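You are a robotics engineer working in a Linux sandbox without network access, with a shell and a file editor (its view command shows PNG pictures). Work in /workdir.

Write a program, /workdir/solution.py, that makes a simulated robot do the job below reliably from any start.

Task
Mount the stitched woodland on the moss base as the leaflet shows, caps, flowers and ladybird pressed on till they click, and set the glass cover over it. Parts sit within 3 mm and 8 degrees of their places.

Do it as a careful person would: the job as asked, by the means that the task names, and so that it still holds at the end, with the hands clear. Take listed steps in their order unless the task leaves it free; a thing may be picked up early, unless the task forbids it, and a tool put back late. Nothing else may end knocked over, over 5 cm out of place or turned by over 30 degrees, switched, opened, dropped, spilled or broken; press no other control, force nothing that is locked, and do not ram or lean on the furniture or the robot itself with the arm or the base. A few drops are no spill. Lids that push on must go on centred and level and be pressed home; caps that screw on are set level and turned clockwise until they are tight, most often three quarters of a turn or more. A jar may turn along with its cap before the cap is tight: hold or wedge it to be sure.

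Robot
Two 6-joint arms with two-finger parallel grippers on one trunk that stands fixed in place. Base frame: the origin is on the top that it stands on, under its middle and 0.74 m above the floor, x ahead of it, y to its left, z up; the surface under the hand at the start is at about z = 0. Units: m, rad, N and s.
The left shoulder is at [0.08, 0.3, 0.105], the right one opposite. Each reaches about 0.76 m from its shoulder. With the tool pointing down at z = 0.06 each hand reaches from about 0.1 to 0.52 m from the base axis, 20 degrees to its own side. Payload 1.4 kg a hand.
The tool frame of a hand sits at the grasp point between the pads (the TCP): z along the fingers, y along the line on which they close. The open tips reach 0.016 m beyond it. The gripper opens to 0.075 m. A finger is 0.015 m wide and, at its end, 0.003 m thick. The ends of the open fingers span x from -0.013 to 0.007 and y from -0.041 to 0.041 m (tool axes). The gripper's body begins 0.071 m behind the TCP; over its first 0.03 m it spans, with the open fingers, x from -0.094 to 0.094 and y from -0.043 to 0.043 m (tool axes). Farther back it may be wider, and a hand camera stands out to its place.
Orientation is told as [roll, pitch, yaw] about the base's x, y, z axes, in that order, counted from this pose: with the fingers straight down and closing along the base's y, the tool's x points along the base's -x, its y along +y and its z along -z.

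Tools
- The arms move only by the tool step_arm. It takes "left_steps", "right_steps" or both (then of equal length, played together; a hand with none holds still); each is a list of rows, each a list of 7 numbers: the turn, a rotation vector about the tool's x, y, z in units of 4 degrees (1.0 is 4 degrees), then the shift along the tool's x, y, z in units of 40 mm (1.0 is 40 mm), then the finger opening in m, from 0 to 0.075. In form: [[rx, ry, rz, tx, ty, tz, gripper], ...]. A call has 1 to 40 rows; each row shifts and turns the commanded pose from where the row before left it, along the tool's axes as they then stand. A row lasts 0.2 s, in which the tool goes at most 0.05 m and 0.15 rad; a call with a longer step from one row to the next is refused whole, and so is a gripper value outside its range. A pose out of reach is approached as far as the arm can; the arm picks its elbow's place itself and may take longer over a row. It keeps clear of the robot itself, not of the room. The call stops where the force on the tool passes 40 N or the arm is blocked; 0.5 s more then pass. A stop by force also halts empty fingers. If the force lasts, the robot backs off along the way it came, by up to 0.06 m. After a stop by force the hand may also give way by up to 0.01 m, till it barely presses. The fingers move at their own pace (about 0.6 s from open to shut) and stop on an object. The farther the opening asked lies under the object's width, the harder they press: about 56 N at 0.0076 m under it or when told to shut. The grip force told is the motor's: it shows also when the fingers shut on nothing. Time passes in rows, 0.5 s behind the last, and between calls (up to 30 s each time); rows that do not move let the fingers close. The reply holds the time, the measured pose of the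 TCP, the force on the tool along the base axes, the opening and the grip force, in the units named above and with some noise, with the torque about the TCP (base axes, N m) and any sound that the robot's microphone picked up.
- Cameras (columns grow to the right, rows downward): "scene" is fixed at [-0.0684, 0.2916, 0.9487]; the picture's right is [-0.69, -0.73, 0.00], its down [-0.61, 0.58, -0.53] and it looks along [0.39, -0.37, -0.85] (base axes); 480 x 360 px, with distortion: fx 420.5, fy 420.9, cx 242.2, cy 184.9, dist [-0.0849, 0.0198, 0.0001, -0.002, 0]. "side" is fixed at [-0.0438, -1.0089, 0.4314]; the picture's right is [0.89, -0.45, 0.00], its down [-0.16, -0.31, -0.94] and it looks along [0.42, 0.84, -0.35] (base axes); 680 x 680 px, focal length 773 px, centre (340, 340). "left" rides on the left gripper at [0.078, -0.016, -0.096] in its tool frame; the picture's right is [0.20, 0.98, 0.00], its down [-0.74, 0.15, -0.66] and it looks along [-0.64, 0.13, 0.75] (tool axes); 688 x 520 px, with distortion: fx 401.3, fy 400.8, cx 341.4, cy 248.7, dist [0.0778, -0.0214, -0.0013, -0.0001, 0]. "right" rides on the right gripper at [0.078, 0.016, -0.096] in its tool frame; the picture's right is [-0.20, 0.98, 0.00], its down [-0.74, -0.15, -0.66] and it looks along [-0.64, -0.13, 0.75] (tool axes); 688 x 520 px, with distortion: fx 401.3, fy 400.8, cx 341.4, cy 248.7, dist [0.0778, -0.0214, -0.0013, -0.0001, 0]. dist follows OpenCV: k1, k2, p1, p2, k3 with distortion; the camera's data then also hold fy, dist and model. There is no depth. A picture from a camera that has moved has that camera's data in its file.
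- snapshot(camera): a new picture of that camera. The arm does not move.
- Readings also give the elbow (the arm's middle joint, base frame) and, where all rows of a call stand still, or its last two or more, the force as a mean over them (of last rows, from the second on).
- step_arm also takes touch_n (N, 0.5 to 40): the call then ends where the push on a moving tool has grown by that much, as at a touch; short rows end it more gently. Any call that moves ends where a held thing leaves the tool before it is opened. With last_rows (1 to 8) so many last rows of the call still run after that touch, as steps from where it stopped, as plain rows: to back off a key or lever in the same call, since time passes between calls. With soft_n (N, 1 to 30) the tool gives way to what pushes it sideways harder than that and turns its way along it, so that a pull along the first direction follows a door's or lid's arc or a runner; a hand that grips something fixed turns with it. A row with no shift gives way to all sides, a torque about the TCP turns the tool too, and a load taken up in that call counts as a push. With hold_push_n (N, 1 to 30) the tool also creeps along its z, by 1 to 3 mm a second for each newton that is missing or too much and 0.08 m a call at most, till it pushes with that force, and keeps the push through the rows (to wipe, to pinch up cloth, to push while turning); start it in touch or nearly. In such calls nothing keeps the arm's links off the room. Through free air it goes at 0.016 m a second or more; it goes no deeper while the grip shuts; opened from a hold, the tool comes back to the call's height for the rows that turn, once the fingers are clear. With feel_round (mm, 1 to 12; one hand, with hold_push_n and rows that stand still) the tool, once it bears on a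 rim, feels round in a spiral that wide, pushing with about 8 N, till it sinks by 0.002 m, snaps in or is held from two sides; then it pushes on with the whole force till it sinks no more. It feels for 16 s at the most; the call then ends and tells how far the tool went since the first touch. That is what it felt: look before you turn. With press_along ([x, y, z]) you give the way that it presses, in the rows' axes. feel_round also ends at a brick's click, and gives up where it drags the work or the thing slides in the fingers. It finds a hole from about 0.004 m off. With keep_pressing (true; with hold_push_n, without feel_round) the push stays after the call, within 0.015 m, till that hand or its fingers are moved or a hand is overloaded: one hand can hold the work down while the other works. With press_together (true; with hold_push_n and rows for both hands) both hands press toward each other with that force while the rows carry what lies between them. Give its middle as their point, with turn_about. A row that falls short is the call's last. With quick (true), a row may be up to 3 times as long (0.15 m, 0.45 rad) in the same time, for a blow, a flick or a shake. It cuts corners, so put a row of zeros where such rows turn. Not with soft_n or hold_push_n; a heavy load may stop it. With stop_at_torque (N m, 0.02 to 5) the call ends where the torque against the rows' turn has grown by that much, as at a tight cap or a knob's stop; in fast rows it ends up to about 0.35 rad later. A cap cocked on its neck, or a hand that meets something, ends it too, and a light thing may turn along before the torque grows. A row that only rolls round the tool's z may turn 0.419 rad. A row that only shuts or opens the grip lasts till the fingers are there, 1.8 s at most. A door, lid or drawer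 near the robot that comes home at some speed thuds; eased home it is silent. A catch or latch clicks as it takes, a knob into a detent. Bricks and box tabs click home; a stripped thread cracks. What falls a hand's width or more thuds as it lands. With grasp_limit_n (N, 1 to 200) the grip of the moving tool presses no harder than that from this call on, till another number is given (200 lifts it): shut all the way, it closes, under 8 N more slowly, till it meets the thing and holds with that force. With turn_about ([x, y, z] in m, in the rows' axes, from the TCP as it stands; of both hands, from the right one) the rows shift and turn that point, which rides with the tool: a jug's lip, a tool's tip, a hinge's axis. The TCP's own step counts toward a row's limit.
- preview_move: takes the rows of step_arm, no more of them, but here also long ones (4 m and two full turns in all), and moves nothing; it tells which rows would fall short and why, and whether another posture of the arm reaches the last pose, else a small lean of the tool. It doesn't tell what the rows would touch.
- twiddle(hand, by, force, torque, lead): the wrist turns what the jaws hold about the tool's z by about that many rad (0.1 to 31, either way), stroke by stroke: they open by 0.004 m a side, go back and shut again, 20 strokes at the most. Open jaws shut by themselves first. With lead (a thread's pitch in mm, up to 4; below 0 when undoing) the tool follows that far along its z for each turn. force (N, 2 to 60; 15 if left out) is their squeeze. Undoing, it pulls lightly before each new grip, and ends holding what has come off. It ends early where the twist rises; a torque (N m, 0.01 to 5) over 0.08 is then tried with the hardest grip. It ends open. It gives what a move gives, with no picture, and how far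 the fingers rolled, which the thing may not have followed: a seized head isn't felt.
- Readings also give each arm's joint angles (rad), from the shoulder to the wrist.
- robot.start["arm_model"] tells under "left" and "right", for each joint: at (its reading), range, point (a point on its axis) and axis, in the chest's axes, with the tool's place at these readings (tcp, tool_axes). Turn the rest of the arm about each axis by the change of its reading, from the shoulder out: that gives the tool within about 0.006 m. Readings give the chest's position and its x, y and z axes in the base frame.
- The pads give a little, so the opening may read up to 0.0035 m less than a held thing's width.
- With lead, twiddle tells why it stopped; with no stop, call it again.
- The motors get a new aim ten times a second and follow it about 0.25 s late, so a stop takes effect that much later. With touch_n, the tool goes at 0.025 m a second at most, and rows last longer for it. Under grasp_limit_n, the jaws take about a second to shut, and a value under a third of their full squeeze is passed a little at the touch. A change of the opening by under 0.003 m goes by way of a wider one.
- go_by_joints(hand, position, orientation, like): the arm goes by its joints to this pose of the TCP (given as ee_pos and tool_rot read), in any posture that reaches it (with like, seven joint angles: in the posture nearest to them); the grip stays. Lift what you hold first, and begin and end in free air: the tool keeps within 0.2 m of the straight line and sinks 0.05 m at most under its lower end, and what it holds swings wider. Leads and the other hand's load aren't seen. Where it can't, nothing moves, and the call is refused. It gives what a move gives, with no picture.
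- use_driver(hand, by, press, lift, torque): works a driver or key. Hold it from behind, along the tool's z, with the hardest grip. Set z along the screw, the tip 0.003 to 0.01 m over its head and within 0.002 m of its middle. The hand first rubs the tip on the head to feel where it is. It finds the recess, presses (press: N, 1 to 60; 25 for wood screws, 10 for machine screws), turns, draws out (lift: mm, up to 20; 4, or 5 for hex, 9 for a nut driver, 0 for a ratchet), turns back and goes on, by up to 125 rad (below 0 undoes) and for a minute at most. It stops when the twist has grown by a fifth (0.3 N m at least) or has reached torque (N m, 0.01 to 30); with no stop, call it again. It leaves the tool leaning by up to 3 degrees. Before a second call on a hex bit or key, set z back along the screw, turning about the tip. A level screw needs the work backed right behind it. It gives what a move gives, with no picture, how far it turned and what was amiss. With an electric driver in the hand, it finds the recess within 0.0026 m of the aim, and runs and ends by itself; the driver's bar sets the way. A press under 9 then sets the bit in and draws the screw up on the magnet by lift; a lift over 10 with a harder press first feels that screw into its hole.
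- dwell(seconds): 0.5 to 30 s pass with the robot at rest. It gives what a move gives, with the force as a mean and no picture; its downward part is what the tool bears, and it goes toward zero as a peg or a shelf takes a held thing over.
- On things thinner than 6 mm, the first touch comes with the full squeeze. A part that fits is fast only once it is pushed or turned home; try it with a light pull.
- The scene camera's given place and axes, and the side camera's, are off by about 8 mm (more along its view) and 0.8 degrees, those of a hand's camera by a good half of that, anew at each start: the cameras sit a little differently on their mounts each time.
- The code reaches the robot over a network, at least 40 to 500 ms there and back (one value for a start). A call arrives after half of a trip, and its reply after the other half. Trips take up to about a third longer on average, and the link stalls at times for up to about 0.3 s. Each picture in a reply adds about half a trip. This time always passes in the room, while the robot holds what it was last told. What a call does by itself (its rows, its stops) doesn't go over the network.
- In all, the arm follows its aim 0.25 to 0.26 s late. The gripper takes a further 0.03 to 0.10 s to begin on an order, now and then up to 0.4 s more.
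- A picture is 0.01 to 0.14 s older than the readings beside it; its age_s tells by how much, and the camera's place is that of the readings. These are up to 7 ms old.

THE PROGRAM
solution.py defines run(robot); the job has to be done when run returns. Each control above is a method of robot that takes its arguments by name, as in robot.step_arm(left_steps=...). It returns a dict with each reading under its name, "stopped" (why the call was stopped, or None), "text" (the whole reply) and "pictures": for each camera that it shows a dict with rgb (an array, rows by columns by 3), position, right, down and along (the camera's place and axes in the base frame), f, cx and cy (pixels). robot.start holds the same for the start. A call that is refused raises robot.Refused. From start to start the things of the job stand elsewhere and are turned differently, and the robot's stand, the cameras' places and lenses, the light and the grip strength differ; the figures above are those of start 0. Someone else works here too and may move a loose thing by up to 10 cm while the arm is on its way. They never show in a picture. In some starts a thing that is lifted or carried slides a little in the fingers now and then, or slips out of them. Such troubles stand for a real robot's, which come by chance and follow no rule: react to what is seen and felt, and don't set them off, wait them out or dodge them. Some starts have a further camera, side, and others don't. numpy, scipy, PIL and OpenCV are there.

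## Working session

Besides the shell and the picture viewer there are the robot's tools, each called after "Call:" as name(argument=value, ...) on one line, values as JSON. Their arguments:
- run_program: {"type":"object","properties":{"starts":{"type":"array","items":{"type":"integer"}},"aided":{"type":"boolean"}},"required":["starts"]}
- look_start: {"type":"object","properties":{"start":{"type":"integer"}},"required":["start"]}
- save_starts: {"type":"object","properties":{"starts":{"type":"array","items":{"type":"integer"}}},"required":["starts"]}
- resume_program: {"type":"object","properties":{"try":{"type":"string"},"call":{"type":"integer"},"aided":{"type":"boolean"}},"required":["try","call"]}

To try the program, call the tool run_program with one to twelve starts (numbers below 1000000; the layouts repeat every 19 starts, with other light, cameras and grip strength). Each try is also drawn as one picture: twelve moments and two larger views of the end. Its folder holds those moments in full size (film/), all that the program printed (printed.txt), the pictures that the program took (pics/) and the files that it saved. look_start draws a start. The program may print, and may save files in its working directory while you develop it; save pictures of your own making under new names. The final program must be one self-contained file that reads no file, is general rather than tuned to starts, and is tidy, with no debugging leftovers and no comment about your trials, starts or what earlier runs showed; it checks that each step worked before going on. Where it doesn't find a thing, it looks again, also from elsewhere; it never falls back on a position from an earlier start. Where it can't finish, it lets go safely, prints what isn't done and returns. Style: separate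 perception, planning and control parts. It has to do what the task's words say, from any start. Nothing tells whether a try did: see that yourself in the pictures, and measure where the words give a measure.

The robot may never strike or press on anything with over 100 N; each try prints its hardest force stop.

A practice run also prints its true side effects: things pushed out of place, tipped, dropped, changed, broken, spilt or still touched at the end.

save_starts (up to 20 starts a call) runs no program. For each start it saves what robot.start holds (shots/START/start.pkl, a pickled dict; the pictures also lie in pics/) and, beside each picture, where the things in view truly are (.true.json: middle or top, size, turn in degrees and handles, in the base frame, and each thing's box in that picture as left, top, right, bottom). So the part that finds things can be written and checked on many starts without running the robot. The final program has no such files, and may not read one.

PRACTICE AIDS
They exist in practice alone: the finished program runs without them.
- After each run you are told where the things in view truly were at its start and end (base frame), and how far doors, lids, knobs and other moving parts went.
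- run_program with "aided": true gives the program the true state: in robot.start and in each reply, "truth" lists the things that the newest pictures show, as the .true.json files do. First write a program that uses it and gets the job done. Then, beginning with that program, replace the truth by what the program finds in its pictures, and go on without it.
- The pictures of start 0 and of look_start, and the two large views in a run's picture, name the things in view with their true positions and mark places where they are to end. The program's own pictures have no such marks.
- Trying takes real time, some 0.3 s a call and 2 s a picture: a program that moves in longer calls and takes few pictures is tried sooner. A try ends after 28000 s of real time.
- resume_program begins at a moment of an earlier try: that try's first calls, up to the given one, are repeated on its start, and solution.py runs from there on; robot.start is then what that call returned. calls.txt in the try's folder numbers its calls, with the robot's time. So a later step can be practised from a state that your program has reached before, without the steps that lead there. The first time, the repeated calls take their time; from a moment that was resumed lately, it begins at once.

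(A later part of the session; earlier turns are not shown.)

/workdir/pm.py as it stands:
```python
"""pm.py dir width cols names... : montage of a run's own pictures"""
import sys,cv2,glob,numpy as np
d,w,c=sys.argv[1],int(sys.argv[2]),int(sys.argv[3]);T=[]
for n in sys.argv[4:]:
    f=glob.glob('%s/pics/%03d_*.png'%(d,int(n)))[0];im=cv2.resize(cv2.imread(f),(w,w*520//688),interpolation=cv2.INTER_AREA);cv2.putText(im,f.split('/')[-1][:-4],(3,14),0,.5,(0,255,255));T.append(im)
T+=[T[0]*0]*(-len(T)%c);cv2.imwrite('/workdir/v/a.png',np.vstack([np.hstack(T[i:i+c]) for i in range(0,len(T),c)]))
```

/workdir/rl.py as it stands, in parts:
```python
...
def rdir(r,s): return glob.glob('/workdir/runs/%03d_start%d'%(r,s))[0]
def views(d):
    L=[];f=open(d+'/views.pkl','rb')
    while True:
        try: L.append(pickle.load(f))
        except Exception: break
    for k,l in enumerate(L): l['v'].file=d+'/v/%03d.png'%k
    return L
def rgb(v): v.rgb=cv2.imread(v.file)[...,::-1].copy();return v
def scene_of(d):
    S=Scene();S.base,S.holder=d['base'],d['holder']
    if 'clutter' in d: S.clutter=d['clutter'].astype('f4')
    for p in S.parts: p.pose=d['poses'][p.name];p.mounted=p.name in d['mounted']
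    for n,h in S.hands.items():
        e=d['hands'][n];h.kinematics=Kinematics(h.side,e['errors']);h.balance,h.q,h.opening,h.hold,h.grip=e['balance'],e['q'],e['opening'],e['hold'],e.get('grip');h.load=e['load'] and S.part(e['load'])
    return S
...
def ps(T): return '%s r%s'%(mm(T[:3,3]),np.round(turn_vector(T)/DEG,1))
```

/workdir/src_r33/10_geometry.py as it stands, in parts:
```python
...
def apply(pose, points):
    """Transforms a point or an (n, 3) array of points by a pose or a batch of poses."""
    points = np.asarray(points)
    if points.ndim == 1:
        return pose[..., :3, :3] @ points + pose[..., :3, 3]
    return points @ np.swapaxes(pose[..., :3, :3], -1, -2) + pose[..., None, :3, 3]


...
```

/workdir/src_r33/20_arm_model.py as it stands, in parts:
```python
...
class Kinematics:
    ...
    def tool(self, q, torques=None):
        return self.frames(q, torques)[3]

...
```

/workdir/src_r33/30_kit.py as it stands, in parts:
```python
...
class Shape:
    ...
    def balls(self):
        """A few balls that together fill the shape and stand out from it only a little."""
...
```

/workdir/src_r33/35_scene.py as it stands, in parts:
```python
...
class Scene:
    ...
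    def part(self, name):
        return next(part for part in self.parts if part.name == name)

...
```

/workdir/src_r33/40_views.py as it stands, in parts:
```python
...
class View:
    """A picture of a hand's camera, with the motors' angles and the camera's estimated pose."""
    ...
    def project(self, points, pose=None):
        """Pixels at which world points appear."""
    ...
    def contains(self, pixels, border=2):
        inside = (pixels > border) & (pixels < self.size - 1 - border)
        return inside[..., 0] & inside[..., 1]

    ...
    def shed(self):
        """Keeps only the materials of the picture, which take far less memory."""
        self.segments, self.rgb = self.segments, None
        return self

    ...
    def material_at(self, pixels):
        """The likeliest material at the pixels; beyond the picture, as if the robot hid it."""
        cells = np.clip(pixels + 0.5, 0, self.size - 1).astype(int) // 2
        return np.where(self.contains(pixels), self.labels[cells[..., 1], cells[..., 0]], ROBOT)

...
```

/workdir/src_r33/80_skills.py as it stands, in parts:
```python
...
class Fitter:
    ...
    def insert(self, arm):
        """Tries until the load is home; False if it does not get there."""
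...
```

```bash
cd /workdir && cat src/75_watching.py
```

```text
# =============================================================================================
# Control: looking for things with the hands' cameras
# =============================================================================================

# Postures of the left arm, high over everything, in which its camera covers the table.
SURVEY = np.array([(swivel, *rest) for swivels, rest in (
    ((0.75, 1.5), (-0.12, 1.44, 1.45, 0, 0)),
    ((1.35, 0.6, -0.15, -0.9), (0.03, 1.28, 1.45, -0.7, -1.65)),
    ((0, -0.75), (-0.12, 1.44, 1.45, 0, 0)),
    ((-1.3, -0.55, 0.2, 0.95), (-0.08, 1.45, 1.42, 0.85, 1.7))) for swivel in swivels])


def liking_for(elevation, others):
    """Rates lines of sight: short, near the elevation, and across the other ones."""
    def liking(lines):
        alike = abs(unit(lines) @ unit(np.reshape(others, (-1, 3))).T) ** 3
        return (-4 * norm(lines, axis=1) - 1.5 * abs(np.arcsin(unit(lines)[:, 2]) - elevation)
                - alike.max(1, initial=0) - 0.2 * alike.sum(1))
    return liking


class Watcher:
    """Keeps the scene true to what the cameras see."""

    def __init__(self, scene, arms):
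        self.scene, self.arms = scene, arms
        self.moss = None

    def survey(self):
        """Calibrates the arms and finds everything."""
        scene, views, tips = self.scene, [], []
        scene.set_clutter(unknown_clutter())
        for arm in self.arms:
            arm.follow([arm.aim - [0, 0.5, 0.05, 0, 0, 0]])
            tips.append(arm.look())
            self.arms.park(arm)
            tips.append(arm.look())
        for arm in self.arms:
            arm.set_fingers(0)
            own = list(self.sweep(arm))
            arm.hand.balance = colour_balance([view.rgb for view in own])
            for view in own:
                view.balance = arm.hand.balance
            views += own
        self.calibrate(views, tips)
        scene.set_clutter(map_clutter(views))
        self.seek_loose_things(views)
        scene.set_clutter(map_clutter(views))

    def sweep(self, arm):
        for q in mirrored(arm.side, SURVEY):
            self.arms.go(arm, q)
            yield arm.look()

    def calibrate(self, views, tips):
        """Looks at the empty base from many sides and fits the errors of both arms."""
        near = guess_place(views, BASE, BASE_HEIGHT, BASE_RADIUS)
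        if near is None:
            raise Trouble("the moss base is not in sight")
        calibration = Calibration()
        for view in views:
            calibration.add(view, near)
        for arm in self.arms:
            arm.set_fingers(FULL_OPENING)
            lines = []
            while len(lines) < (6 if calibration.sightings(arm.name) >= 5 else 12) and \
                    self.arms.aim_camera(arm, near[None], liking_for(0.9, lines), (0.2, 0.6)):
                views.append(arm.look())
                tips.append(views[-1])
                calibration.add(views[-1], near)
                lines.append(views[-1].eye - near)
            arm.set_fingers(0)
            self.arms.park(arm)
        if not all(map(calibration.sightings, SIDES)):
            raise Trouble("the sockets of the moss base are not in sight")
        calibration.finish(tips)
        self.scene.base, self.moss = calibration.base, learn_moss(calibration)
        for arm in self.arms:
            arm.hand.kinematics = calibration.arms[arm.name]
        for view in views:
            view.shed()

    def look_at(self, point, views, parts, distances=(0.2, 0.6)):
        """A new view of the point, from another side than the views; None if there is none.

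        The parts are those that are looked for, and so do not count as being in the way.
        """
        lines = [view.eye - point for view in views
                 if view.material_at(view.project(point)) != ROBOT]
        targets, liking = point[None] + 0.02 * Z, liking_for(1.0, lines)
        arms = sorted(self.arms, key=lambda arm: norm(point - swivel_point(arm.side)))
        for squint, arm in itertools.product((0, 0.4), arms):
            if arm.hand.load is None and self.arms.aim_camera(arm, targets, liking, distances,
                                                              parts, squint=squint):
                return arm.look()
        return None

    def seek(self, parts, views, near=None, patience=14):
        """Looks about until the parts are found and seen from sides that differ enough."""
        scene, tried = self.scene, []
        scene.sought = parts
        while True:
            for part in parts:
                part.pose = None
            hints = find_parts(scene, parts, views, 0.52 - 0.015 * len(tried)) if views else []
            parts = [part for part in parts
                     if part.pose is None or not is_well_seen(part, views)]
            if not parts or len(tried) >= patience:
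                break
            hints += [part.middle for part in parts if part.pose is not None]
            for _ in range(1 if hints else 2):
                tried.append(next_place(scene, views, hints, tried, near))
                view = self.look_at(tried[-1], views, parts)
                views += [view.shed()] if view else []
        scene.sought = []

    def seek_loose_things(self, views):
        scene = self.scene
        scene.holder = find_holder(views)
        self.seek([part for part in scene.parts if not part.mounted and part not in scene.loads()],
                  views)

    def seek_again(self, part):
        """Looks for a lost part round where it last was; if that has failed, all over the table."""
        if part.pose is not None:
            self.seek([part], [], part.middle * [1, 1, 0])
        else:
            self.seek_loose_things([view.shed() for arm in self.arms if arm.hand.load is None
                                    for view in self.sweep(arm)])
        part.mounted = self.scene.is_seated(part)

    def confirm(self, part, view, doubt=NEARLY_KNOWN):
        """Refits a resting part in a new view."""
        shape = self.scene.exposed(part.shape, part.pose)
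        seen = fit_pose(shape, [view], part.pose, doubt)
        if agreement(shape, [view], seen) < 0.35 or is_reversed(shape, [view], seen):
            raise Lost(f"the {part.name} is not where it was", part)
        twin = mistaken_for(self.scene, part, [view], seen)
        if twin:
            part.pose, twin.pose = twin.pose, seen
            raise Lost(f"the {twin.name} was taken for the {part.name}", part)
        part.pose = seen

    def check_on(self, part):
        """Goes to see whether a resting part is still there."""
        view = self.look_at(part.pose[:3, 3], [], [part], (0.25, 0.6))
        if view:
            self.confirm(part, view)

    def shows_seated(self, part, view):
        """Whether the view shows the part sitting in its place; if so, it is refitted there."""
        shape, view.doubt = part.shape.without_foot, 0.3
        is_cover = part.shape.kind == "cover"
        doubt = ON_PLINTH if is_cover else IN_SEAT
        seat = part.shape.nearest_alike(self.scene.seat(part), part.pose)
        seen = fit_pose(shape, [view], seat, doubt, seat, (4, 2, 1.5))
        shows = (agreement(shape, [view], seen) > 0.45
                 or (part.clicked or is_cover) and not is_absent(shape, [view], seat))
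        if not (shows and self.scene.is_seated(replace(part, pose=seen))):
            return False
        part.pose = fit_pose(shape, [view], seat, doubt * [1, 1, 0.05, 1, 1, 1], seat, (3, 1.5))
        return True

    def check_seated(self, part, view, more_looks=2):
        """Makes sure that a part that has been let go sits in its place."""
        views, part.mounted = [view], True
        while not self.shows_seated(part, views[-1]):
            views.append(len(views) <= more_looks and self.look_at(part.pose[:3, 3], views, [part]))
            if not views[-1]:
                part.mounted = False
                raise Lost(f"the {part.name} does not sit in its place", part)
            self.track_base(views[-1], self.scene.base)

    def inspect(self, parts):
        """Looks whether the mounted parts are all still there, and seeks those that are not."""
        views = []
        for _ in range(3):
            view = parts and self.look_at(np.mean([part.pose[:3, 3] for part in parts], 0), views,
                                          parts, (0.28, 0.6))
            if view and self.track_base(view, self.scene.base):
                views.append(view)
                parts = [part for part in parts if not self.shows_seated(replace(part), view)]
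        gone = [part for part in parts
                if views and is_absent(part.shape.without_foot, views, part.pose)]
        for part in gone:
            part.mounted = False
        for part in gone:
            self.seek_again(part)
        return all(part.mounted for part in gone)

    def check_cover(self, cover):
        """Makes sure, from two sides, that the cover's knob stands over the middle of the base."""
        lines, targets = [], apply(self.scene.seat(cover), [0 * Z, cover.shape.height * Z])
        for arm in self.arms:
            if self.arms.aim_camera(arm, targets, liking_for(0.8, lines), (0.3, 0.6),
                                    self.scene.parts):
                view = self.watch_base(arm)
                lines.append(view.eye - targets[0])
                if view.material_at(view.project(targets[1] - 0.012 * Z)) != ROBOT:
                    self.check_seated(cover, view, more_looks=0)

    def seek_base(self):
        """Finds the base anew, after it has been moved."""
        scene, views, near = self.scene, [], self.scene.base[:3, 3]
        for _ in range(6):
            view = self.look_at(near, views, scene.parts, (0.3, 0.6))
            if view:
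                views.append(view)
                place = guess_place(views, BASE, BASE_HEIGHT, BASE_RADIUS)
                near = near if place is None else place
                if self.track_base(view, scene.base) or self.track_base(view, shift(near)):
                    return
        raise BaseMoved("the moss base is not in sight")

    def track_base(self, view, guess):
        """Brings the base's pose up to date; False if the view does not show it near the guess."""
        pose = locate_base(view, guess, self.moss)
        if pose is not None:
            self.scene.move_base(pose)
        return pose is not None

    def glance_at_base(self, arm):
        view = arm.look()
        self.track_base(view, self.scene.base)
        return view

    def watch_base(self, arm):
        """A view of the base, which has to be about where it was."""
        view = self.glance_at_base(arm)
        if not may_show_base(view, self.scene.base):
            raise BaseMoved("the moss base is not where it was")
        return view

    def measure_load(self, hand, views):
        """Refits how the load lies in the hand, unless the views show it too poorly for that."""
        part, believed = hand.load, hand.tool @ hand.hold
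        for view in views:
            view.doubt = 8.0 if len(views) > 1 and view.hand != hand.name else 0.1
        pose, score = fit_held(hand, views)
        needed = min(0.75 * hand.certainty, agreement(part.shape, views, believed) + 0.2)
        if score > max(needed, 0.2):
            hand.hold, hand.certainty = inverse(hand.tool) @ pose, score
        elif is_absent(part.shape, views, believed):
            raise Slipped(f"the {part.name} has slipped in the {hand.name} hand")
        part.pose = hand.tool @ hand.hold

    def measure_cover(self, hand, view):
        """Refits, in a view from the other hand, how the cover hangs in this one."""
        cover = hand.load
        pose = fit_pose(cover.shape, [view], hand.tool @ hand.hold, HANGING,
                        reaches=(16, 12, 8, 4, 2, 2))
        if agreement(cover.shape, [view], pose) < 0.2:
            raise Slipped("the cover does not hang as it should")
        cover.pose, hand.hold = pose, inverse(hand.tool) @ pose
```

```bash
cd /workdir && python3 pm.py runs/033_start104 400 4 192 202 205 212 217 220 225 228 230 234 237 239 249 252 258 261; sed -n 215,330p src/50_parts.py; sed -n 60,82p src/30_kit.py; sed -n 102,135p src/30_kit.py; sed -n 206,218p src/30_kit.py; sed -n 1,14p src/40_views.py
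```

```text
def guess_poses(scene, shape, rest, views):
    """Rough poses of a shape, resting in the given way, that put it on patches of its materials."""
    material = [m for m, _ in shape.pieces if MATERIALS[m] not in ("wood", "brass")][-1]
    corners = np.vstack([corners for m, corners in shape.pieces if m == material])
    headings = 1 if abs(rest[2, 2]) > 0.99 and shape.is_round else 24
    turned = turn_z(np.arange(headings) * np.pi / 12) @ rest
    centres, guesses = apply(turned, corners.mean(0)), []
    known = np.vstack([np.zeros(4)] + [placed(part.pose, part.shape.balls)
                                       for part in scene.resting() if part.seat is not None])
    for level in (0, HOLDER_HEIGHT, BASE_HEIGHT):
        for sunk in {0, PEG_LENGTH * (rest[2, 2] > 0.9 and level > 0 and shape.has_peg)}:
            spots = np.vstack([view.on_level(view.blobs[material], level - sunk + centres[0, 2])
                               for view in views])
            spots = spots[np.unique(np.rint(spots / (4 * MM)), axis=0, return_index=True)[1]]
            grounded = abs(scene.ground_distance(spots * [1, 1, 0] + Z * level)) < 0.012
            vacant = ball_gaps(np.pad(spots, ((0, 0), (0, 1))), known) > 0
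            spots = spots[grounded & vacant & is_within_reach(spots)]
            guesses.append((shift(spots[:, None] - centres) @ turned).reshape(-1, 4, 4))
    guesses = np.concatenate(guesses)
    probes = [(m, c.mean(0) + 0.33 * np.ptp(c, axis=0) * way)
              for m, c in shape.pieces for way in (X, -X, Z, -Z)]
    materials, points = (np.array(column) for column in zip(*probes))
    points = apply(guesses, points)
    own = np.isin(np.arange(len(MATERIALS)), materials)
    hits, looks = np.zeros(len(guesses)), np.full(len(guesses), len(probes) / 2)
    for view in views:
        near = view.contains(view.project(points[:, 0]), -60)
        seen = view.material_at(view.project(points[near]))
        hits[near] += own[seen].sum(1) + (seen == materials).sum(1)
        looks[near] += (own[seen] | (seen < ROBOT)).sum(1)
    score, best = hits / looks, []
    while len(best) < 8 and len(score) and score.max() > 0.6:
        k = score.argmax()
        best.append(guesses[k])
        apart = norm(points - points[k], axis=-1)[:, 2::4].max(1)
        score *= np.interp(apart, [7 * MM, 10 * MM, 0.02 + 0.3 * shape.height], [0, 0.7, 1])
    if shape.kind == "snail":
        best += [pose @ shift(-5 * MM * X) @ turn_z(np.pi) for pose in best[:2]]
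    return best


def guess_cover(views):
    """The place on the table at which most brass lies on a circle of the cover's size."""
    pitch = 4 * MM
    votes = np.zeros((300, 600), np.float32)
    corner = np.array([-0.2, -1.2, 0])
    for view in views:
        pixels = 2 * np.argwhere(view.labels == MATERIAL["brass"])[:, ::-1] + 0.5
        cells = np.rint((view.on_level(pixels, RING_HEIGHT) - corner) / pitch)[:, :2]
        cells = cells[np.all((cells >= 0) & (cells < votes.shape), 1)].astype(int)
        votes[cells[:, 0], cells[:, 1]] += 1
    ring = np.exp(-((norm(square_grid(0.11, pitch), axis=-1) - COVER_RADIUS) / pitch) ** 2)
    score = cv2.filter2D(np.sqrt(votes), -1, ring, borderType=cv2.BORDER_CONSTANT)
    return shift(corner + pitch * np.r_[np.unravel_index(score.argmax(), score.shape), 0])


def rate_guess(scene, part, views, guess, is_propped=False):
    """How surely, up to 1, the views show the part at rest near the guess; and its pose there."""
    shape, views = part.shape, clearest_views(views, part.shape, guess, 6)
    if not views:
        return 0.0, guess
    shown = scene.exposed(shape, guess)
    pose = fit_pose(shown, views, guess, STANDING if guess[2, 2] > 0.99 else LYING)
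    corners = apply(pose, shown.corners)
    is_engaged = scene.is_engaged(replace(part, pose=pose))
    afloat = 0 if is_engaged else scene.ground_distance(corners).min()
    unstable = (afloat / 0.025) ** 2 + (angle_between(pose[2, :3], guess[2, :3]) / 1.2) ** 2
    if is_propped:
        unusual = 0.05 if abs(scene.table_room(corners)).min() < 3 * MM else 0.1
    else:
        unusual = 0.1 * (not shape.has_peg and pose[2, 2] < 0.98)
    unlikely = unstable + unusual + 0.25 / len(views) ** 2 - 0.2 * (shape.kind == "cover")
    return agreement(shown, views, pose, lenient=True) - unlikely, pose


def candidate_poses(scene, part, views):
    """Scores and poses in which the views may show the part at rest."""
    def resting(rests, is_propped):
        return [rate_guess(scene, part, views, guess, is_propped)
                for rest in rests for guess in guess_poses(scene, part.shape, rest, views)]

    found = [rate_guess(scene, part, views, scene.seat(part))] if scene.has_seat(part) else []
    if part.shape.kind == "cover":
        return found + [rate_guess(scene, part, views, guess_cover(views))]
    found += resting(part.shape.rests, False)
    if all(score < 0.8 for score, _ in found):
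        found += resting(part.shape.leanings, True)
    return found


def find_parts(scene, parts, views, least_score):
    """Gives those of the parts a pose that the views show resting somewhere.

    Returns the places where the others may be.
    """
    candidates = [(score, pose, part) for part in parts
                  for score, pose in candidate_poses(scene, part, views)]
    hints = {}
    for score, pose, part in sorted(candidates, key=lambda candidate: -candidate[0]):
        if part.pose is None and score > 0.2 and not scene.is_taken(part, pose):
            if score > least_score:
                part.pose = pose
            else:
                hints.setdefault(part, apply(pose, part.shape.middle))
    return list(hints.values())


def is_well_seen(part, views):
    """Whether the views that agree on the part are near enough and far enough apart to fix it."""
    lines = [view.eye - part.middle for view in clearest_views(views, part.shape, part.pose, 6)
             if agreement(part.shape, [view], part.pose, lenient=True) > 0.3]
    knowledge = np.zeros((3, 3))
    for line in lines:
        knowledge += (np.eye(3) - np.outer(unit(line), unit(line))) / (line @ line)
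    return np.linalg.eigvalsh(knowledge)[0] > 2
    def middle(self):
        return Z * self.height / 2

    @property
    def has_peg(self):
        return self.pieces[0][0] == MATERIAL["wood"]

    @property
    def is_round(self):
        return self.kind not in ("fern", "snail")

    @property
    def snaps_on(self):
        return self.kind in ("cap", "flower", "ladybird")

    @property
    def entry(self):
        """How far above its seat the shape begins to engage."""
        return PEG_LENGTH if self.has_peg else MM * {"ladybird": 4, "cover": 16}.get(self.kind, 7)

    @property
    def lift(self):
        """The step up from its seat to where the shape is clear."""
    def grounded(self, turns):
        return shift(-Z * apply(turns, self.corners)[..., 2:].min(1)) @ turns

    @cached_property
    def rests(self):
        """The ways in which the shape can rest on level ground, the upright one first."""
        tilts = {"fern": [0, 93], "snail": [0, 90, -90], "acorn": [0, 92], "stalk": [0, 93],
                 "stem": [0, 90], "cover": [0], "flower": [0, 66, 170]}.get(self.kind, [0, 90, 180])
        return self.grounded(turn_x(np.array(tilts) * DEG))

    @cached_property
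    def leanings(self):
        """Further ways in which it can rest when something props it up."""
        tilts = [18, 42, 68, 115] if self.has_peg else [25, 120, 150]
        spins = {"fern": [0, 90], "snail": [0, 180]}.get(self.kind, [0])
        pairs = list(itertools.product(tilts, spins))
        if not self.is_round:
            pairs += [(92, spin) for spin in (-90, -45, 45, 90)]
        tilts, spins = np.transpose(pairs) * DEG
        return self.grounded(turn_x(tilts) @ turn_z(spins))

    def spins(self, loose=False):
        """The turns about its own axis that leave the shape as it is.

        With loose, also those that closing fingers undo.
        """
        if self.is_round:
            return turn_z(np.arange(24) * np.pi / 12)
        slack = np.array([0, -7, 7, -14, 14] if loose else [0]) * DEG
        return turn_z(np.r_[slack, slack + np.pi] if self.kind == "fern" else slack)

    def nearest_alike(self, seat, pose):
        """Of the poses in which the shape looks as it does at the seat, the nearest to the pose."""
        if self.is_round:


def snail_shape():
    return Shape("snail", [
        FLAT_PEG,
        slab("snail", (-20, 0.5, 14), (-14, 2, 12), (-13, 4.5, 14.7), (-10, 2, 18), (0, 4, 12),
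             (0, 7, 15.3), (4, 3, 19), (14, 3, 12), (14, 5.6, 15.3), (15, 2.5, 18),
             (20, 1.5, 15.3)),
        slab("shell", (-11.7, 3.5, 26), (-10.8, 3.5, 30), (-8, 3.5, 33.7), (-3.5, 3.3, 35.8),
             (2, 3.3, 34.8), (5.8, 3.3, 31.3), (7.3, 3.3, 27.5), (-1, 3.3, 20), (-4.5, 3.5, 19),
             (-8.5, 3.5, 19.8), (-11, 3.5, 22.3), (-7, 6.7, 23), (-7, 6.7, 29), (0, 6.7, 31),
             (3, 6.7, 27))])

# =============================================================================================
# Perception: pictures
# =============================================================================================

def look_alikes():
    """A table that tells, for each material, which labels pass for it."""
    table = np.eye(len(MATERIALS), dtype=bool)
    for material, label in (("collar", "stem"), ("collar", "dark frond"), ("dark frond", "stem"),
                            ("light frond", "stem"), ("stem", "collar"), ("snail", "stalk")):
        table[MATERIAL[material], MATERIAL[label]] = True
    return table


LOOK_ALIKES = look_alikes()
```

View /workdir/v/a.png

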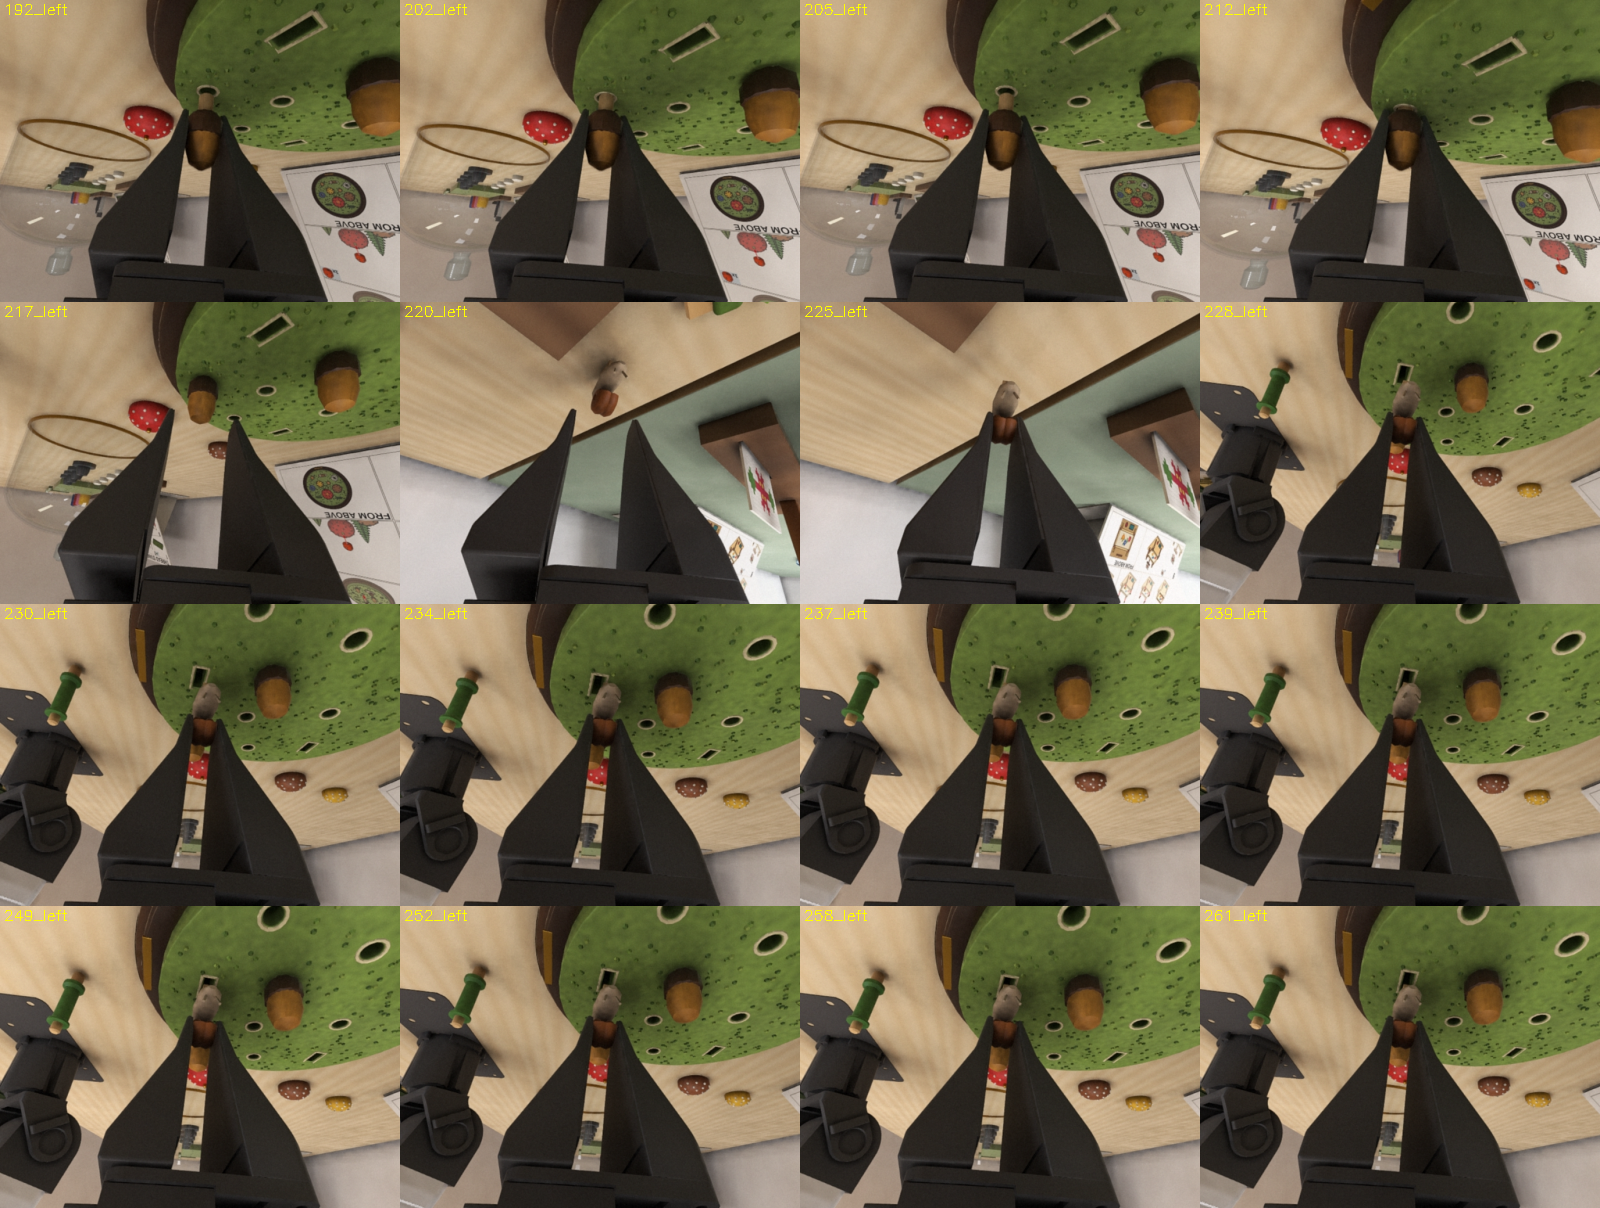

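```bash
cd /workdir && sed -n 14,135p src/40_views.py; sed -n 1,20p src/50_parts.py; sed -n '/def is_engaged/,/def is_taken/p;/def is_seated/,/^$/p' src/35_scene.py; nproc; grep -n "def truth_of" -A12 dev0.py traces.py | cut -c1-260
```

```text
LOOK_ALIKES = look_alikes()


class View:
    """A picture of a hand's camera, with the motors' angles and the camera's estimated pose."""

    def __init__(self, hand, picture, opening, balance=None):
        self.hand, self.opening, self.rgb, self.balance = hand, opening, picture["rgb"], balance
        self.doubt = 0.7             # how far off the pose may be, in pixels
        self.size = np.array(self.rgb.shape[1::-1])
        self.focal = np.array([picture["f"], picture.get("fy", picture["f"])])
        self.centre = np.array([picture["cx"], picture["cy"]])
        self.distortion = np.array(picture.get("dist", np.zeros(5)), float)
        u, _, vt = np.linalg.svd(np.array([picture[k] for k in ("right", "down", "along")]).T)
        self.pose = shift(picture["position"])
        self.pose[:3, :3] = u @ vt
        self.q = backward(SIDES[hand], self.pose @ inverse(CAMERA_MOUNT[SIDES[hand]]))

    @property
    def eye(self):
        return self.pose[:3, 3]

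    def project(self, points, pose=None):
        """Pixels at which world points appear."""
        pose = self.pose if pose is None else pose
        local = (points - pose[:3, 3]) @ pose[:3, :3]
        flat = np.where(local[..., 2:] > MM, local[..., :2] / np.maximum(local[..., 2:], MM), 9.0)
        k1, k2, p1, p2 = self.distortion[:4]
        r2 = np.minimum(np.sum(flat ** 2, -1, keepdims=True), 2.0)
        tangential = np.array([p2, p1])
        gain = 1 + r2 * (k1 + k2 * r2) + 2 * (flat @ tangential)[..., None]
        return (flat * gain + r2 * tangential) * self.focal + self.centre

    def bearings(self, pixels):
        """Unit directions, in the camera's own axes, of the rays through (n, 2) pixels."""
        flat = ((np.reshape(pixels, (-1, 1, 2)) - self.centre) / self.focal).astype(float)
        if not len(flat):
            return np.zeros((0, 3))
        flat = cv2.undistortPoints(flat, np.eye(3), self.distortion)[:, 0]
        return unit(np.c_[flat, np.ones(len(flat))])

    def rays(self, pixels):
        return self.bearings(pixels) @ self.pose[:3, :3].T

    def on_level(self, pixels, height):
        """Where the rays through the pixels meet a level plane."""
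        rays = self.rays(pixels)
        return self.eye + rays * (height - self.eye[2]) / np.minimum(rays[:, 2:], -1e-3)

    def contains(self, pixels, border=2):
        inside = (pixels > border) & (pixels < self.size - 1 - border)
        return inside[..., 0] & inside[..., 1]

    @cached_property
    def segments(self):
        return segment(np.minimum(self.rgb * self.balance, 255))

    def shed(self):
        """Keeps only the materials of the picture, which take far less memory."""
        self.segments, self.rgb = self.segments, None
        return self

    @property
    def labels(self):
        return self.segments[0][0]

    def material_at(self, pixels):
        """The likeliest material at the pixels; beyond the picture, as if the robot hid it."""
        cells = np.clip(pixels + 0.5, 0, self.size - 1).astype(int) // 2
        return np.where(self.contains(pixels), self.labels[cells[..., 1], cells[..., 0]], ROBOT)

    def share(self, materials, pixels):
        """How much of the picture at each pixel is of the material given for it."""
        labels, shares = (maps.reshape(2, -1) for maps in self.segments)
        fine, cell = np.modf(np.clip((pixels - 0.5) / 2, 0, self.size / 2 - 1.001))
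        columns, total = self.size[0] // 2, 0
        corner = (cell[..., 1] * columns + cell[..., 0]).astype(int)
        for i, j in itertools.product((0, 1), (0, 1)):
            at = corner + i + j * columns
            weight = abs(1 - i - fine[..., 0]) * abs(1 - j - fine[..., 1])
            total = total + weight * (shares[:, at] * LOOK_ALIKES[materials, labels[:, at]]).sum(0)
        return total / 255

    @cached_property
    def blobs(self):
        """For each material of the parts, the middles of its patches, in pixels."""
        found = {}
        for material in range(ROBOT + 1, len(MATERIALS)):
            mask = (self.labels == material).astype(np.uint8)
            _, _, stats, middles = cv2.connectedComponentsWithStats(mask)
            found[material] = 2 * middles[1:][stats[1:, cv2.CC_STAT_AREA] >= 10] + 0.5
        return found


def sample(image, pixels):
    """The image's values at a 2-D array of fractional pixels."""
    return cv2.remap(image, pixels.astype(np.float32), None, cv2.INTER_LINEAR,
                     borderMode=cv2.BORDER_REPLICATE)


def square_grid(half, pitch):
    """Points of a square raster in the plane z = 0."""
    ticks = np.arange(-round(half / pitch), round(half / pitch) + 1) * pitch
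    return np.stack(np.broadcast_arrays(ticks[None], ticks[:, None], 0.0), -1)


def best_match(image, template):
    """Correlation and sub-pixel offset from the image's middle of the template's best match."""
    scores = cv2.matchTemplate(image, template, cv2.TM_CCOEFF_NORMED)
    _, best, _, (i, j) = cv2.minMaxLoc(scores)
    if not (0 < i < scores.shape[1] - 1 and 0 < j < scores.shape[0] - 1):
        return -1.0, np.zeros(2)
    before, after = scores[[j, j - 1], [i - 1, i]], scores[[j, j + 1], [i + 1, i]]
    fine = 0.5 * (before - after) / np.minimum(before - 2 * best + after, -1e-9)
    return best, np.array([i, j]) + fine - (np.array(scores.shape[::-1]) - 1) / 2


# =============================================================================================
# Perception: the poses of the parts
# =============================================================================================

# How well a pose is known beforehand: shifts (mm) and turns (degrees) about x, y and z.
STANDING = np.array([30, 30, 3, 0.7, 0.7, 60])
LYING = np.array([30, 30, 3, 8, 8, 60])
NEARLY_KNOWN = np.array([4, 4, 0.6, 0.4, 0.4, 3])
CLOSE_AT_HAND = np.array([5, 5, 2, 0.4, 0.4, 3])
OFFERED = np.array([3, 3, 3, 0.5, 0.5, 0.5])
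IN_HAND = np.array([2.5, 1, 0.1, 1, 2.5, 1])         # along the tool's axes
TIPPED = np.array([3, 2, 0.5, 8, 8, 1])              # along the tool's axes
PLAY = np.array([2, 2, 2, 0.01, 0.01, 0.01])
HANGING = np.array([8, 8, 4, 2, 2, 0.1])
IN_SEAT = np.array([0.3, 0.3, 3, 1.5, 1.5, 1.5])
ON_PLINTH = np.array([4, 4, 2, 0.1, 0.1, 0.1])
RING_HEIGHT, RING_THICKNESS = 2 * MM, 5.5 * MM


def ring_outline(view, pose):
    def is_seated(self, part):
        if part.pose is None or not self.has_seat(part):
            return False
        if part.shape.snaps_on:
            return part.clicked and norm((part.pose - self.seat(part))[:3, 3]) < 7 * MM
        seat = part.shape.nearest_alike(self.seat(part), part.pose)
        play = 2.5 * MM * (part.shape.kind == "cover")     # between its rim and the moss
        x, y, z = apply(part.pose - seat, part.shape.middle)
        return (norm([x, y, max(z, -z / 4)]) < 3 * MM + play
                and norm(turn_vector(inverse(seat) @ part.pose)) < 8 * DEG)

    def is_engaged(self, part):
        """Whether the part is at least some way in its socket, on its stud or over the woodland."""
        if not self.has_seat(part):
            return False
        pose = inverse(self.seat(part)) @ part.pose
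        if part.shape.kind == "cover":
            return norm(pose[:2, 3]) < 0.04 and pose[2, 3] < 0.12
        return (norm(pose[:2, 3]) < 9 * MM and pose[2, 2] > 0.94
                and -0.016 < pose[2, 3] < 0.75 * part.shape.entry)

    def move_base(self, pose):
        """Moves the base with all that is mounted on it."""
        for part in self.parts:
            if part.mounted:
                part.pose = pose @ inverse(self.base) @ part.pose
        self.base = pose

    def exposed(self, shape, pose):
        """What shows of a shape at the pose: its foot may be sunk in the base or the holder."""
        return shape.without_foot if self.ground_distance(apply(pose, 5 * MM * Z)) < 0 else shape

    def loads(self):
        return [hand.load for hand in self.hands.values()]

    def resting(self):
        """The parts whose place is known and that no hand holds."""
        return [part for part in self.parts if part.pose is not None and part not in self.loads()]

    def is_taken(self, part, pose):
2
traces.py:2:def truth_of(S,p):
traces.py-3-    T=ST['truth'];B=true_base(T)
traces.py-4-    if not T or p.pose is None: return ''
traces.py-5-    t=true_of(T,p,p.middle)
traces.py-6-    if not t: return ''
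traces.py-7-    if B is None or (S.bearer(p) and not S.bearer(p).mounted) or norm(p.middle-S.base[:3,3])>.25: return 'T tilt %d'%t['tilt']
traces.py-8-    return 'T %s tilt %d'%((mm(apply(inverse(S.seat(p))@S.base@inverse(B),np.array(t['centre']))-p.shape.middle)).round(1),t['tilt'])
traces.py-9-def hg(h): return ps(shift(-PADS)@h.hold@h.grip.pose@shift(PADS))
traces.py-10-def off(a): return 'off %s'%mm(ST['job'].fitter.offset(a.hand)) if a.hand.load and re.search('mount|cover',ST['tag']) else ''
traces.py-11-for m in('survey','calibrate','seek_base'): traced(Watcher,m)
traces.py-12-traced(Watcher,'seek',lambda s,parts,*a,**k:[p.name for p in parts][:3],lambda r,s,parts,*a,**k:[(p.name,None if p.pose is None else ps(p.pose)) for p in parts][:3])
traces.py-13-_mb=Scene.move_base
traces.py-14-def mb(s,p): tr('base',ps(inverse(s.base)@p));_mb(s,p)
```

```bash
cd /workdir && cat > tmp/sn_data.py <<'E'
import sys;sys.path.insert(0,'/workdir')
from rl import *
out=[]
ds=sorted(glob.glob('runs/023_*')+glob.glob('runs/029_*')+glob.glob('runs/022_*'))
for d in ds:
    if not os.path.exists(d+'/cache.pkl') or not os.path.exists(d+'/v'): continue
    L=views(d);S=scene_of(pickle.load(open(d+'/cache.pkl','rb')));sn=S.part('snail');P=sn.pose
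    if P is None: continue
    first=next((k for k,l in enumerate(L) if any(h['load']=='snail' for h in l['state']['hands'].values())),len(L))
    t0=[t for l in L[:60] for t in (l['truth'] or []) if 'snail' in t['name']]
    n=0;m=0
    for k,l in enumerate(L):
        v=l['v'];K=S.hands[v.hand].kinematics;v.pose=K.tool(v.q)@K.mount
        mounted='snail' in l['state']['mounted']
        if k<first:
            pose=l['state']['poses']['snail'] if 'survey' not in l['tag'] else P
        elif mounted and m<10 and k%5==0: pose=l['state']['poses']['snail']
        else: continue
        if pose is None or not v.contains(v.project(apply(pose,sn.shape.corners))).all() or not os.path.exists(v.file): continue
        rgb(v);v.balance=S.hands[v.hand].balance;v.__dict__.pop('segments',None);v.shed()
        if np.mean(v.material_at(v.project(apply(pose,sn.shape.balls[:,:3])))==ROBOT)>.3: continue
        out.append(dict(run=d[5:],k=k,v=v,pose=pose,mounted=mounted,tag=l['tag'],turn=t0 and t0[0].get('turn')));n+=1;m+=mounted
    print(d[5:],n,m,ps(P),t0 and {a:b for a,b in t0[0].items() if 'turn' in a or 'yaw' in a or 'tilt' in a},flush=True)
pickle.dump(out,open('tmp/sn.pkl','wb'))
E
cat > tmp/replay.py <<'E'
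"""replays the survey of an untraced run from its pictures"""
import sys;sys.path.insert(0,'/workdir')
from rl import *
import json
def load(d):
    V=[]
    for f in sorted(glob.glob(d+'/pics/*.png'),key=lambda f:int(f.split('/')[-1].split('_')[0])):
        n,h=f.split('/')[-1][:-4].split('_')
        if int(n)==0 or h not in SIDES: continue
        p=json.load(open(f[:-3]+'json'));p['rgb']=cv2.imread(f)[...,::-1].copy();v=View(h,p,0.);v.n=int(n);v.file=f;V.append(v)
    return V
if __name__=='__main__':
    V=load(rdir(int(sys.argv[1]),int(sys.argv[2])))
    print([(v.n,v.hand[0]) for v in V[:52]])
E
(time python3 tmp/sn_data.py) > tmp/sn.log 2>&1 & python3 tmp/replay.py 33 104; sed -n '/^class Calibration/,$p' src/45_calibration.py | sed -n '/def add/,/def sightings/p;/def finish/,/^$/p' | head -70; wait; cat tmp/sn.log | sed 's/  */ /g'
```

```text
[(2, 'l'), (6, 'l'), (8, 'r'), (12, 'r'), (15, 'l'), (18, 'l'), (20, 'l'), (23, 'l'), (25, 'l'), (28, 'l'), (30, 'l'), (33, 'l'), (36, 'l'), (38, 'l'), (41, 'l'), (43, 'l'), (47, 'r'), (49, 'r'), (52, 'r'), (54, 'r'), (57, 'r'), (59, 'r'), (62, 'r'), (64, 'r'), (67, 'r'), (69, 'r'), (72, 'r'), (74, 'r'), (79, 'l'), (81, 'l'), (84, 'l'), (87, 'l'), (90, 'l'), (92, 'l'), (99, 'r'), (105, 'r'), (108, 'l'), (113, 'l'), (119, 'l'), (121, 'l'), (123, 'l'), (132, 'l'), (134, 'l'), (136, 'l'), (147, 'l'), (153, 'l'), (156, 'l'), (162, 'l'), (165, 'l'), (168, 'l'), (174, 'l'), (176, 'l')]
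    def add(self, view, near):
        """Takes in a view, and the sockets in it of the base, which is near the point."""
        self.views.append(view)
        found = find_sockets(view, near) if view.contains(view.project(near)) else None
        if found:
            self.base = found[0]
            self.sockets.append((view, *found[1:]))

    def sightings(self, hand):
    def finish(self, tip_views):
        """Fits the errors to the sockets and finger tips, then to all spots that views share."""
        self.tips = [(view, find_finger_tips(view)) for view in tip_views]
        self.solve(50)
        self.solve(1.5)
        self.matches = match_features(self.views)
        self.solve(4)
        self.solve(1.2)

022_start41 18 10 [155.9 336.4 1.2] r[ -0. 0.2 -129.8] {'yaw': -134.0, 'tilt': 0}
022_start42 14 10 [146.8 396.6 -0.4] r[ -0.2 -0. 149.7] {'yaw': 149.0, 'tilt': 0}
022_start43 20 5 [182.6 246.3 1.2] r[-0.1 -0.1 44.2] {'yaw': 45.0, 'tilt': 0}
022_start44 24 9 [199.6 24.6 6.7] r[ 70.6 -70.1 -71. ] {'yaw': -93.0, 'tilt': 90}
022_start46 19 7 [386. 452.5 -0.2] r[ 0.1 0.2 -133.3] {'yaw': -139.0, 'tilt': 0}
022_start47 15 8 [433. 315.6 1.3] r[ -0. 0.1 -161. ] {'yaw': -157.0, 'tilt': 0}
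022_start48 12 7 [140.2 304.8 0.6] r[ 0. 0. -176.9] {'yaw': 179.0, 'tilt': 0}
022_start49 10 6 [ 83.1 748.9 -0.5] r[-0.1 -0.2 52.8] {'yaw': 56.0, 'tilt': 0}
022_start50 32 10 [546.3 615.4 -3.8] r[ -0.3 0. -75.9] {'yaw': -76.0, 'tilt': 0}
022_start51 18 10 [212. 727.5 -1.3] r[ -0.1 0.1 131.4] {'yaw': 132.0, 'tilt': 0}
022_start52 18 10 [383.4 427. -0.2] r[-0.1 0.1 40.5] {'yaw': 37.0, 'tilt': 0}
022_start54 17 5 [214. 190.8 7.7] r[ 82.1 -43.7 -47.2] {'yaw': -58.0, 'tilt': 90}
023_start65 20 10 [384.2 451.3 -0.2] r[ 0.2 -0.1 -134.4] {'yaw': -139.0, 'tilt': 0}
023_start66 19 10 [433.8 316.7 0.6] r[ -0. 0. -160.8] {'yaw': -157.0, 'tilt': 0}
023_start67 11 6 [141.4 304.2 -0.8] r[ -0.3 -0.3 -177.6] {'yaw': 179.0, 'tilt': 0}
023_start68 16 10 [ 81.9 749.4 -0.9] r[-0.1 0.1 55.6] {'yaw': 56.0, 'tilt': 0}
023_start69 35 10 [544.2 612.9 -1.2] r[ 0.1 0. -72.8] {'yaw': -76.0, 'tilt': 0}
023_start70 18 10 [214.3 728.7 -1. ] r[ -0.2 -0.1 133.6] {'yaw': 132.0, 'tilt': 0}
023_start71 19 10 [382.5 426.4 0.1] r[-0.1 0. 39.3] {'yaw': 37.0, 'tilt': 0}
023_start72 16 10 [110.4 538.8 0. ] r[ 0. 0. -109.1] {'yaw': -108.0, 'tilt': 0}
023_start73 17 10 [212.4 191.4 7.6] r[ 81.1 -42.9 -45.5] {'yaw': -58.0, 'tilt': 90}
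023_start74 24 10 [616.6 287.5 -0.7] r[ -0. -0.1 159.8] {'yaw': 160.0, 'tilt': 0}
023_start75 27 10 [321.7 731.7 -2.2] r[ -0.2 -0.1 150.3] {'yaw': 155.0, 'tilt': 0}
023_start76 29 10 [511.7 138.4 -0.3] r[ 0.1 -0.2 -110.6] {'yaw': -112.0, 'tilt': 0}
029_start77 13 7 [173.8 507.2 -0.7] r[ 0.2 0.1 -16.3] {'yaw': -15.0, 'tilt': 0}
029_start78 13 9 [132.9 409. 0.9] r[ 0.2 -0. -42.7] {'yaw': -48.0, 'tilt': 0}
029_start79 17 9 [154.8 335.8 0.8] r[ 0.4 -0.1 -133.5] {'yaw': -134.0, 'tilt': 0}
029_start80 16 10 [146.6 396.3 -2. ] r[ 0. 0.1 150.2] {'yaw': 149.0, 'tilt': 0}
029_start82 27 6 [199.7 24.9 7.5] r[ 63.9 -75.7 -63.6] {'yaw': -93.0, 'tilt': 90}
029_start83 26 10 [200. 336.7 5.5] r[-53.7 -84.7 83.9] {'yaw': 111.0, 'tilt': 90}
029_start84 19 8 [384.1 452. -2.1] r[ 0.2 -0.1 -133.2] {'yaw': -139.0, 'tilt': 0}
029_start85 16 10 [432.7 318.8 0.6] r[ 0.1 0. -161.5] {'yaw': -157.0, 'tilt': 0}
029_start86 21 10 [141.4 304.8 0.5] r[ -0. -0.3 -176.6] {'yaw': 179.0, 'tilt': 0}
029_start87 15 10 [ 81.3 748.6 -1.1] r[ 0.1 0. 53.2] {'yaw': 56.0, 'tilt': 0}
029_start88 26 10 [547.3 615.7 -1.5] r[ 0.2 0.1 -75.5] {'yaw': -76.0, 'tilt': 0}

real	2m3.079s
user	1m53.175s
sys	0m9.068s
```

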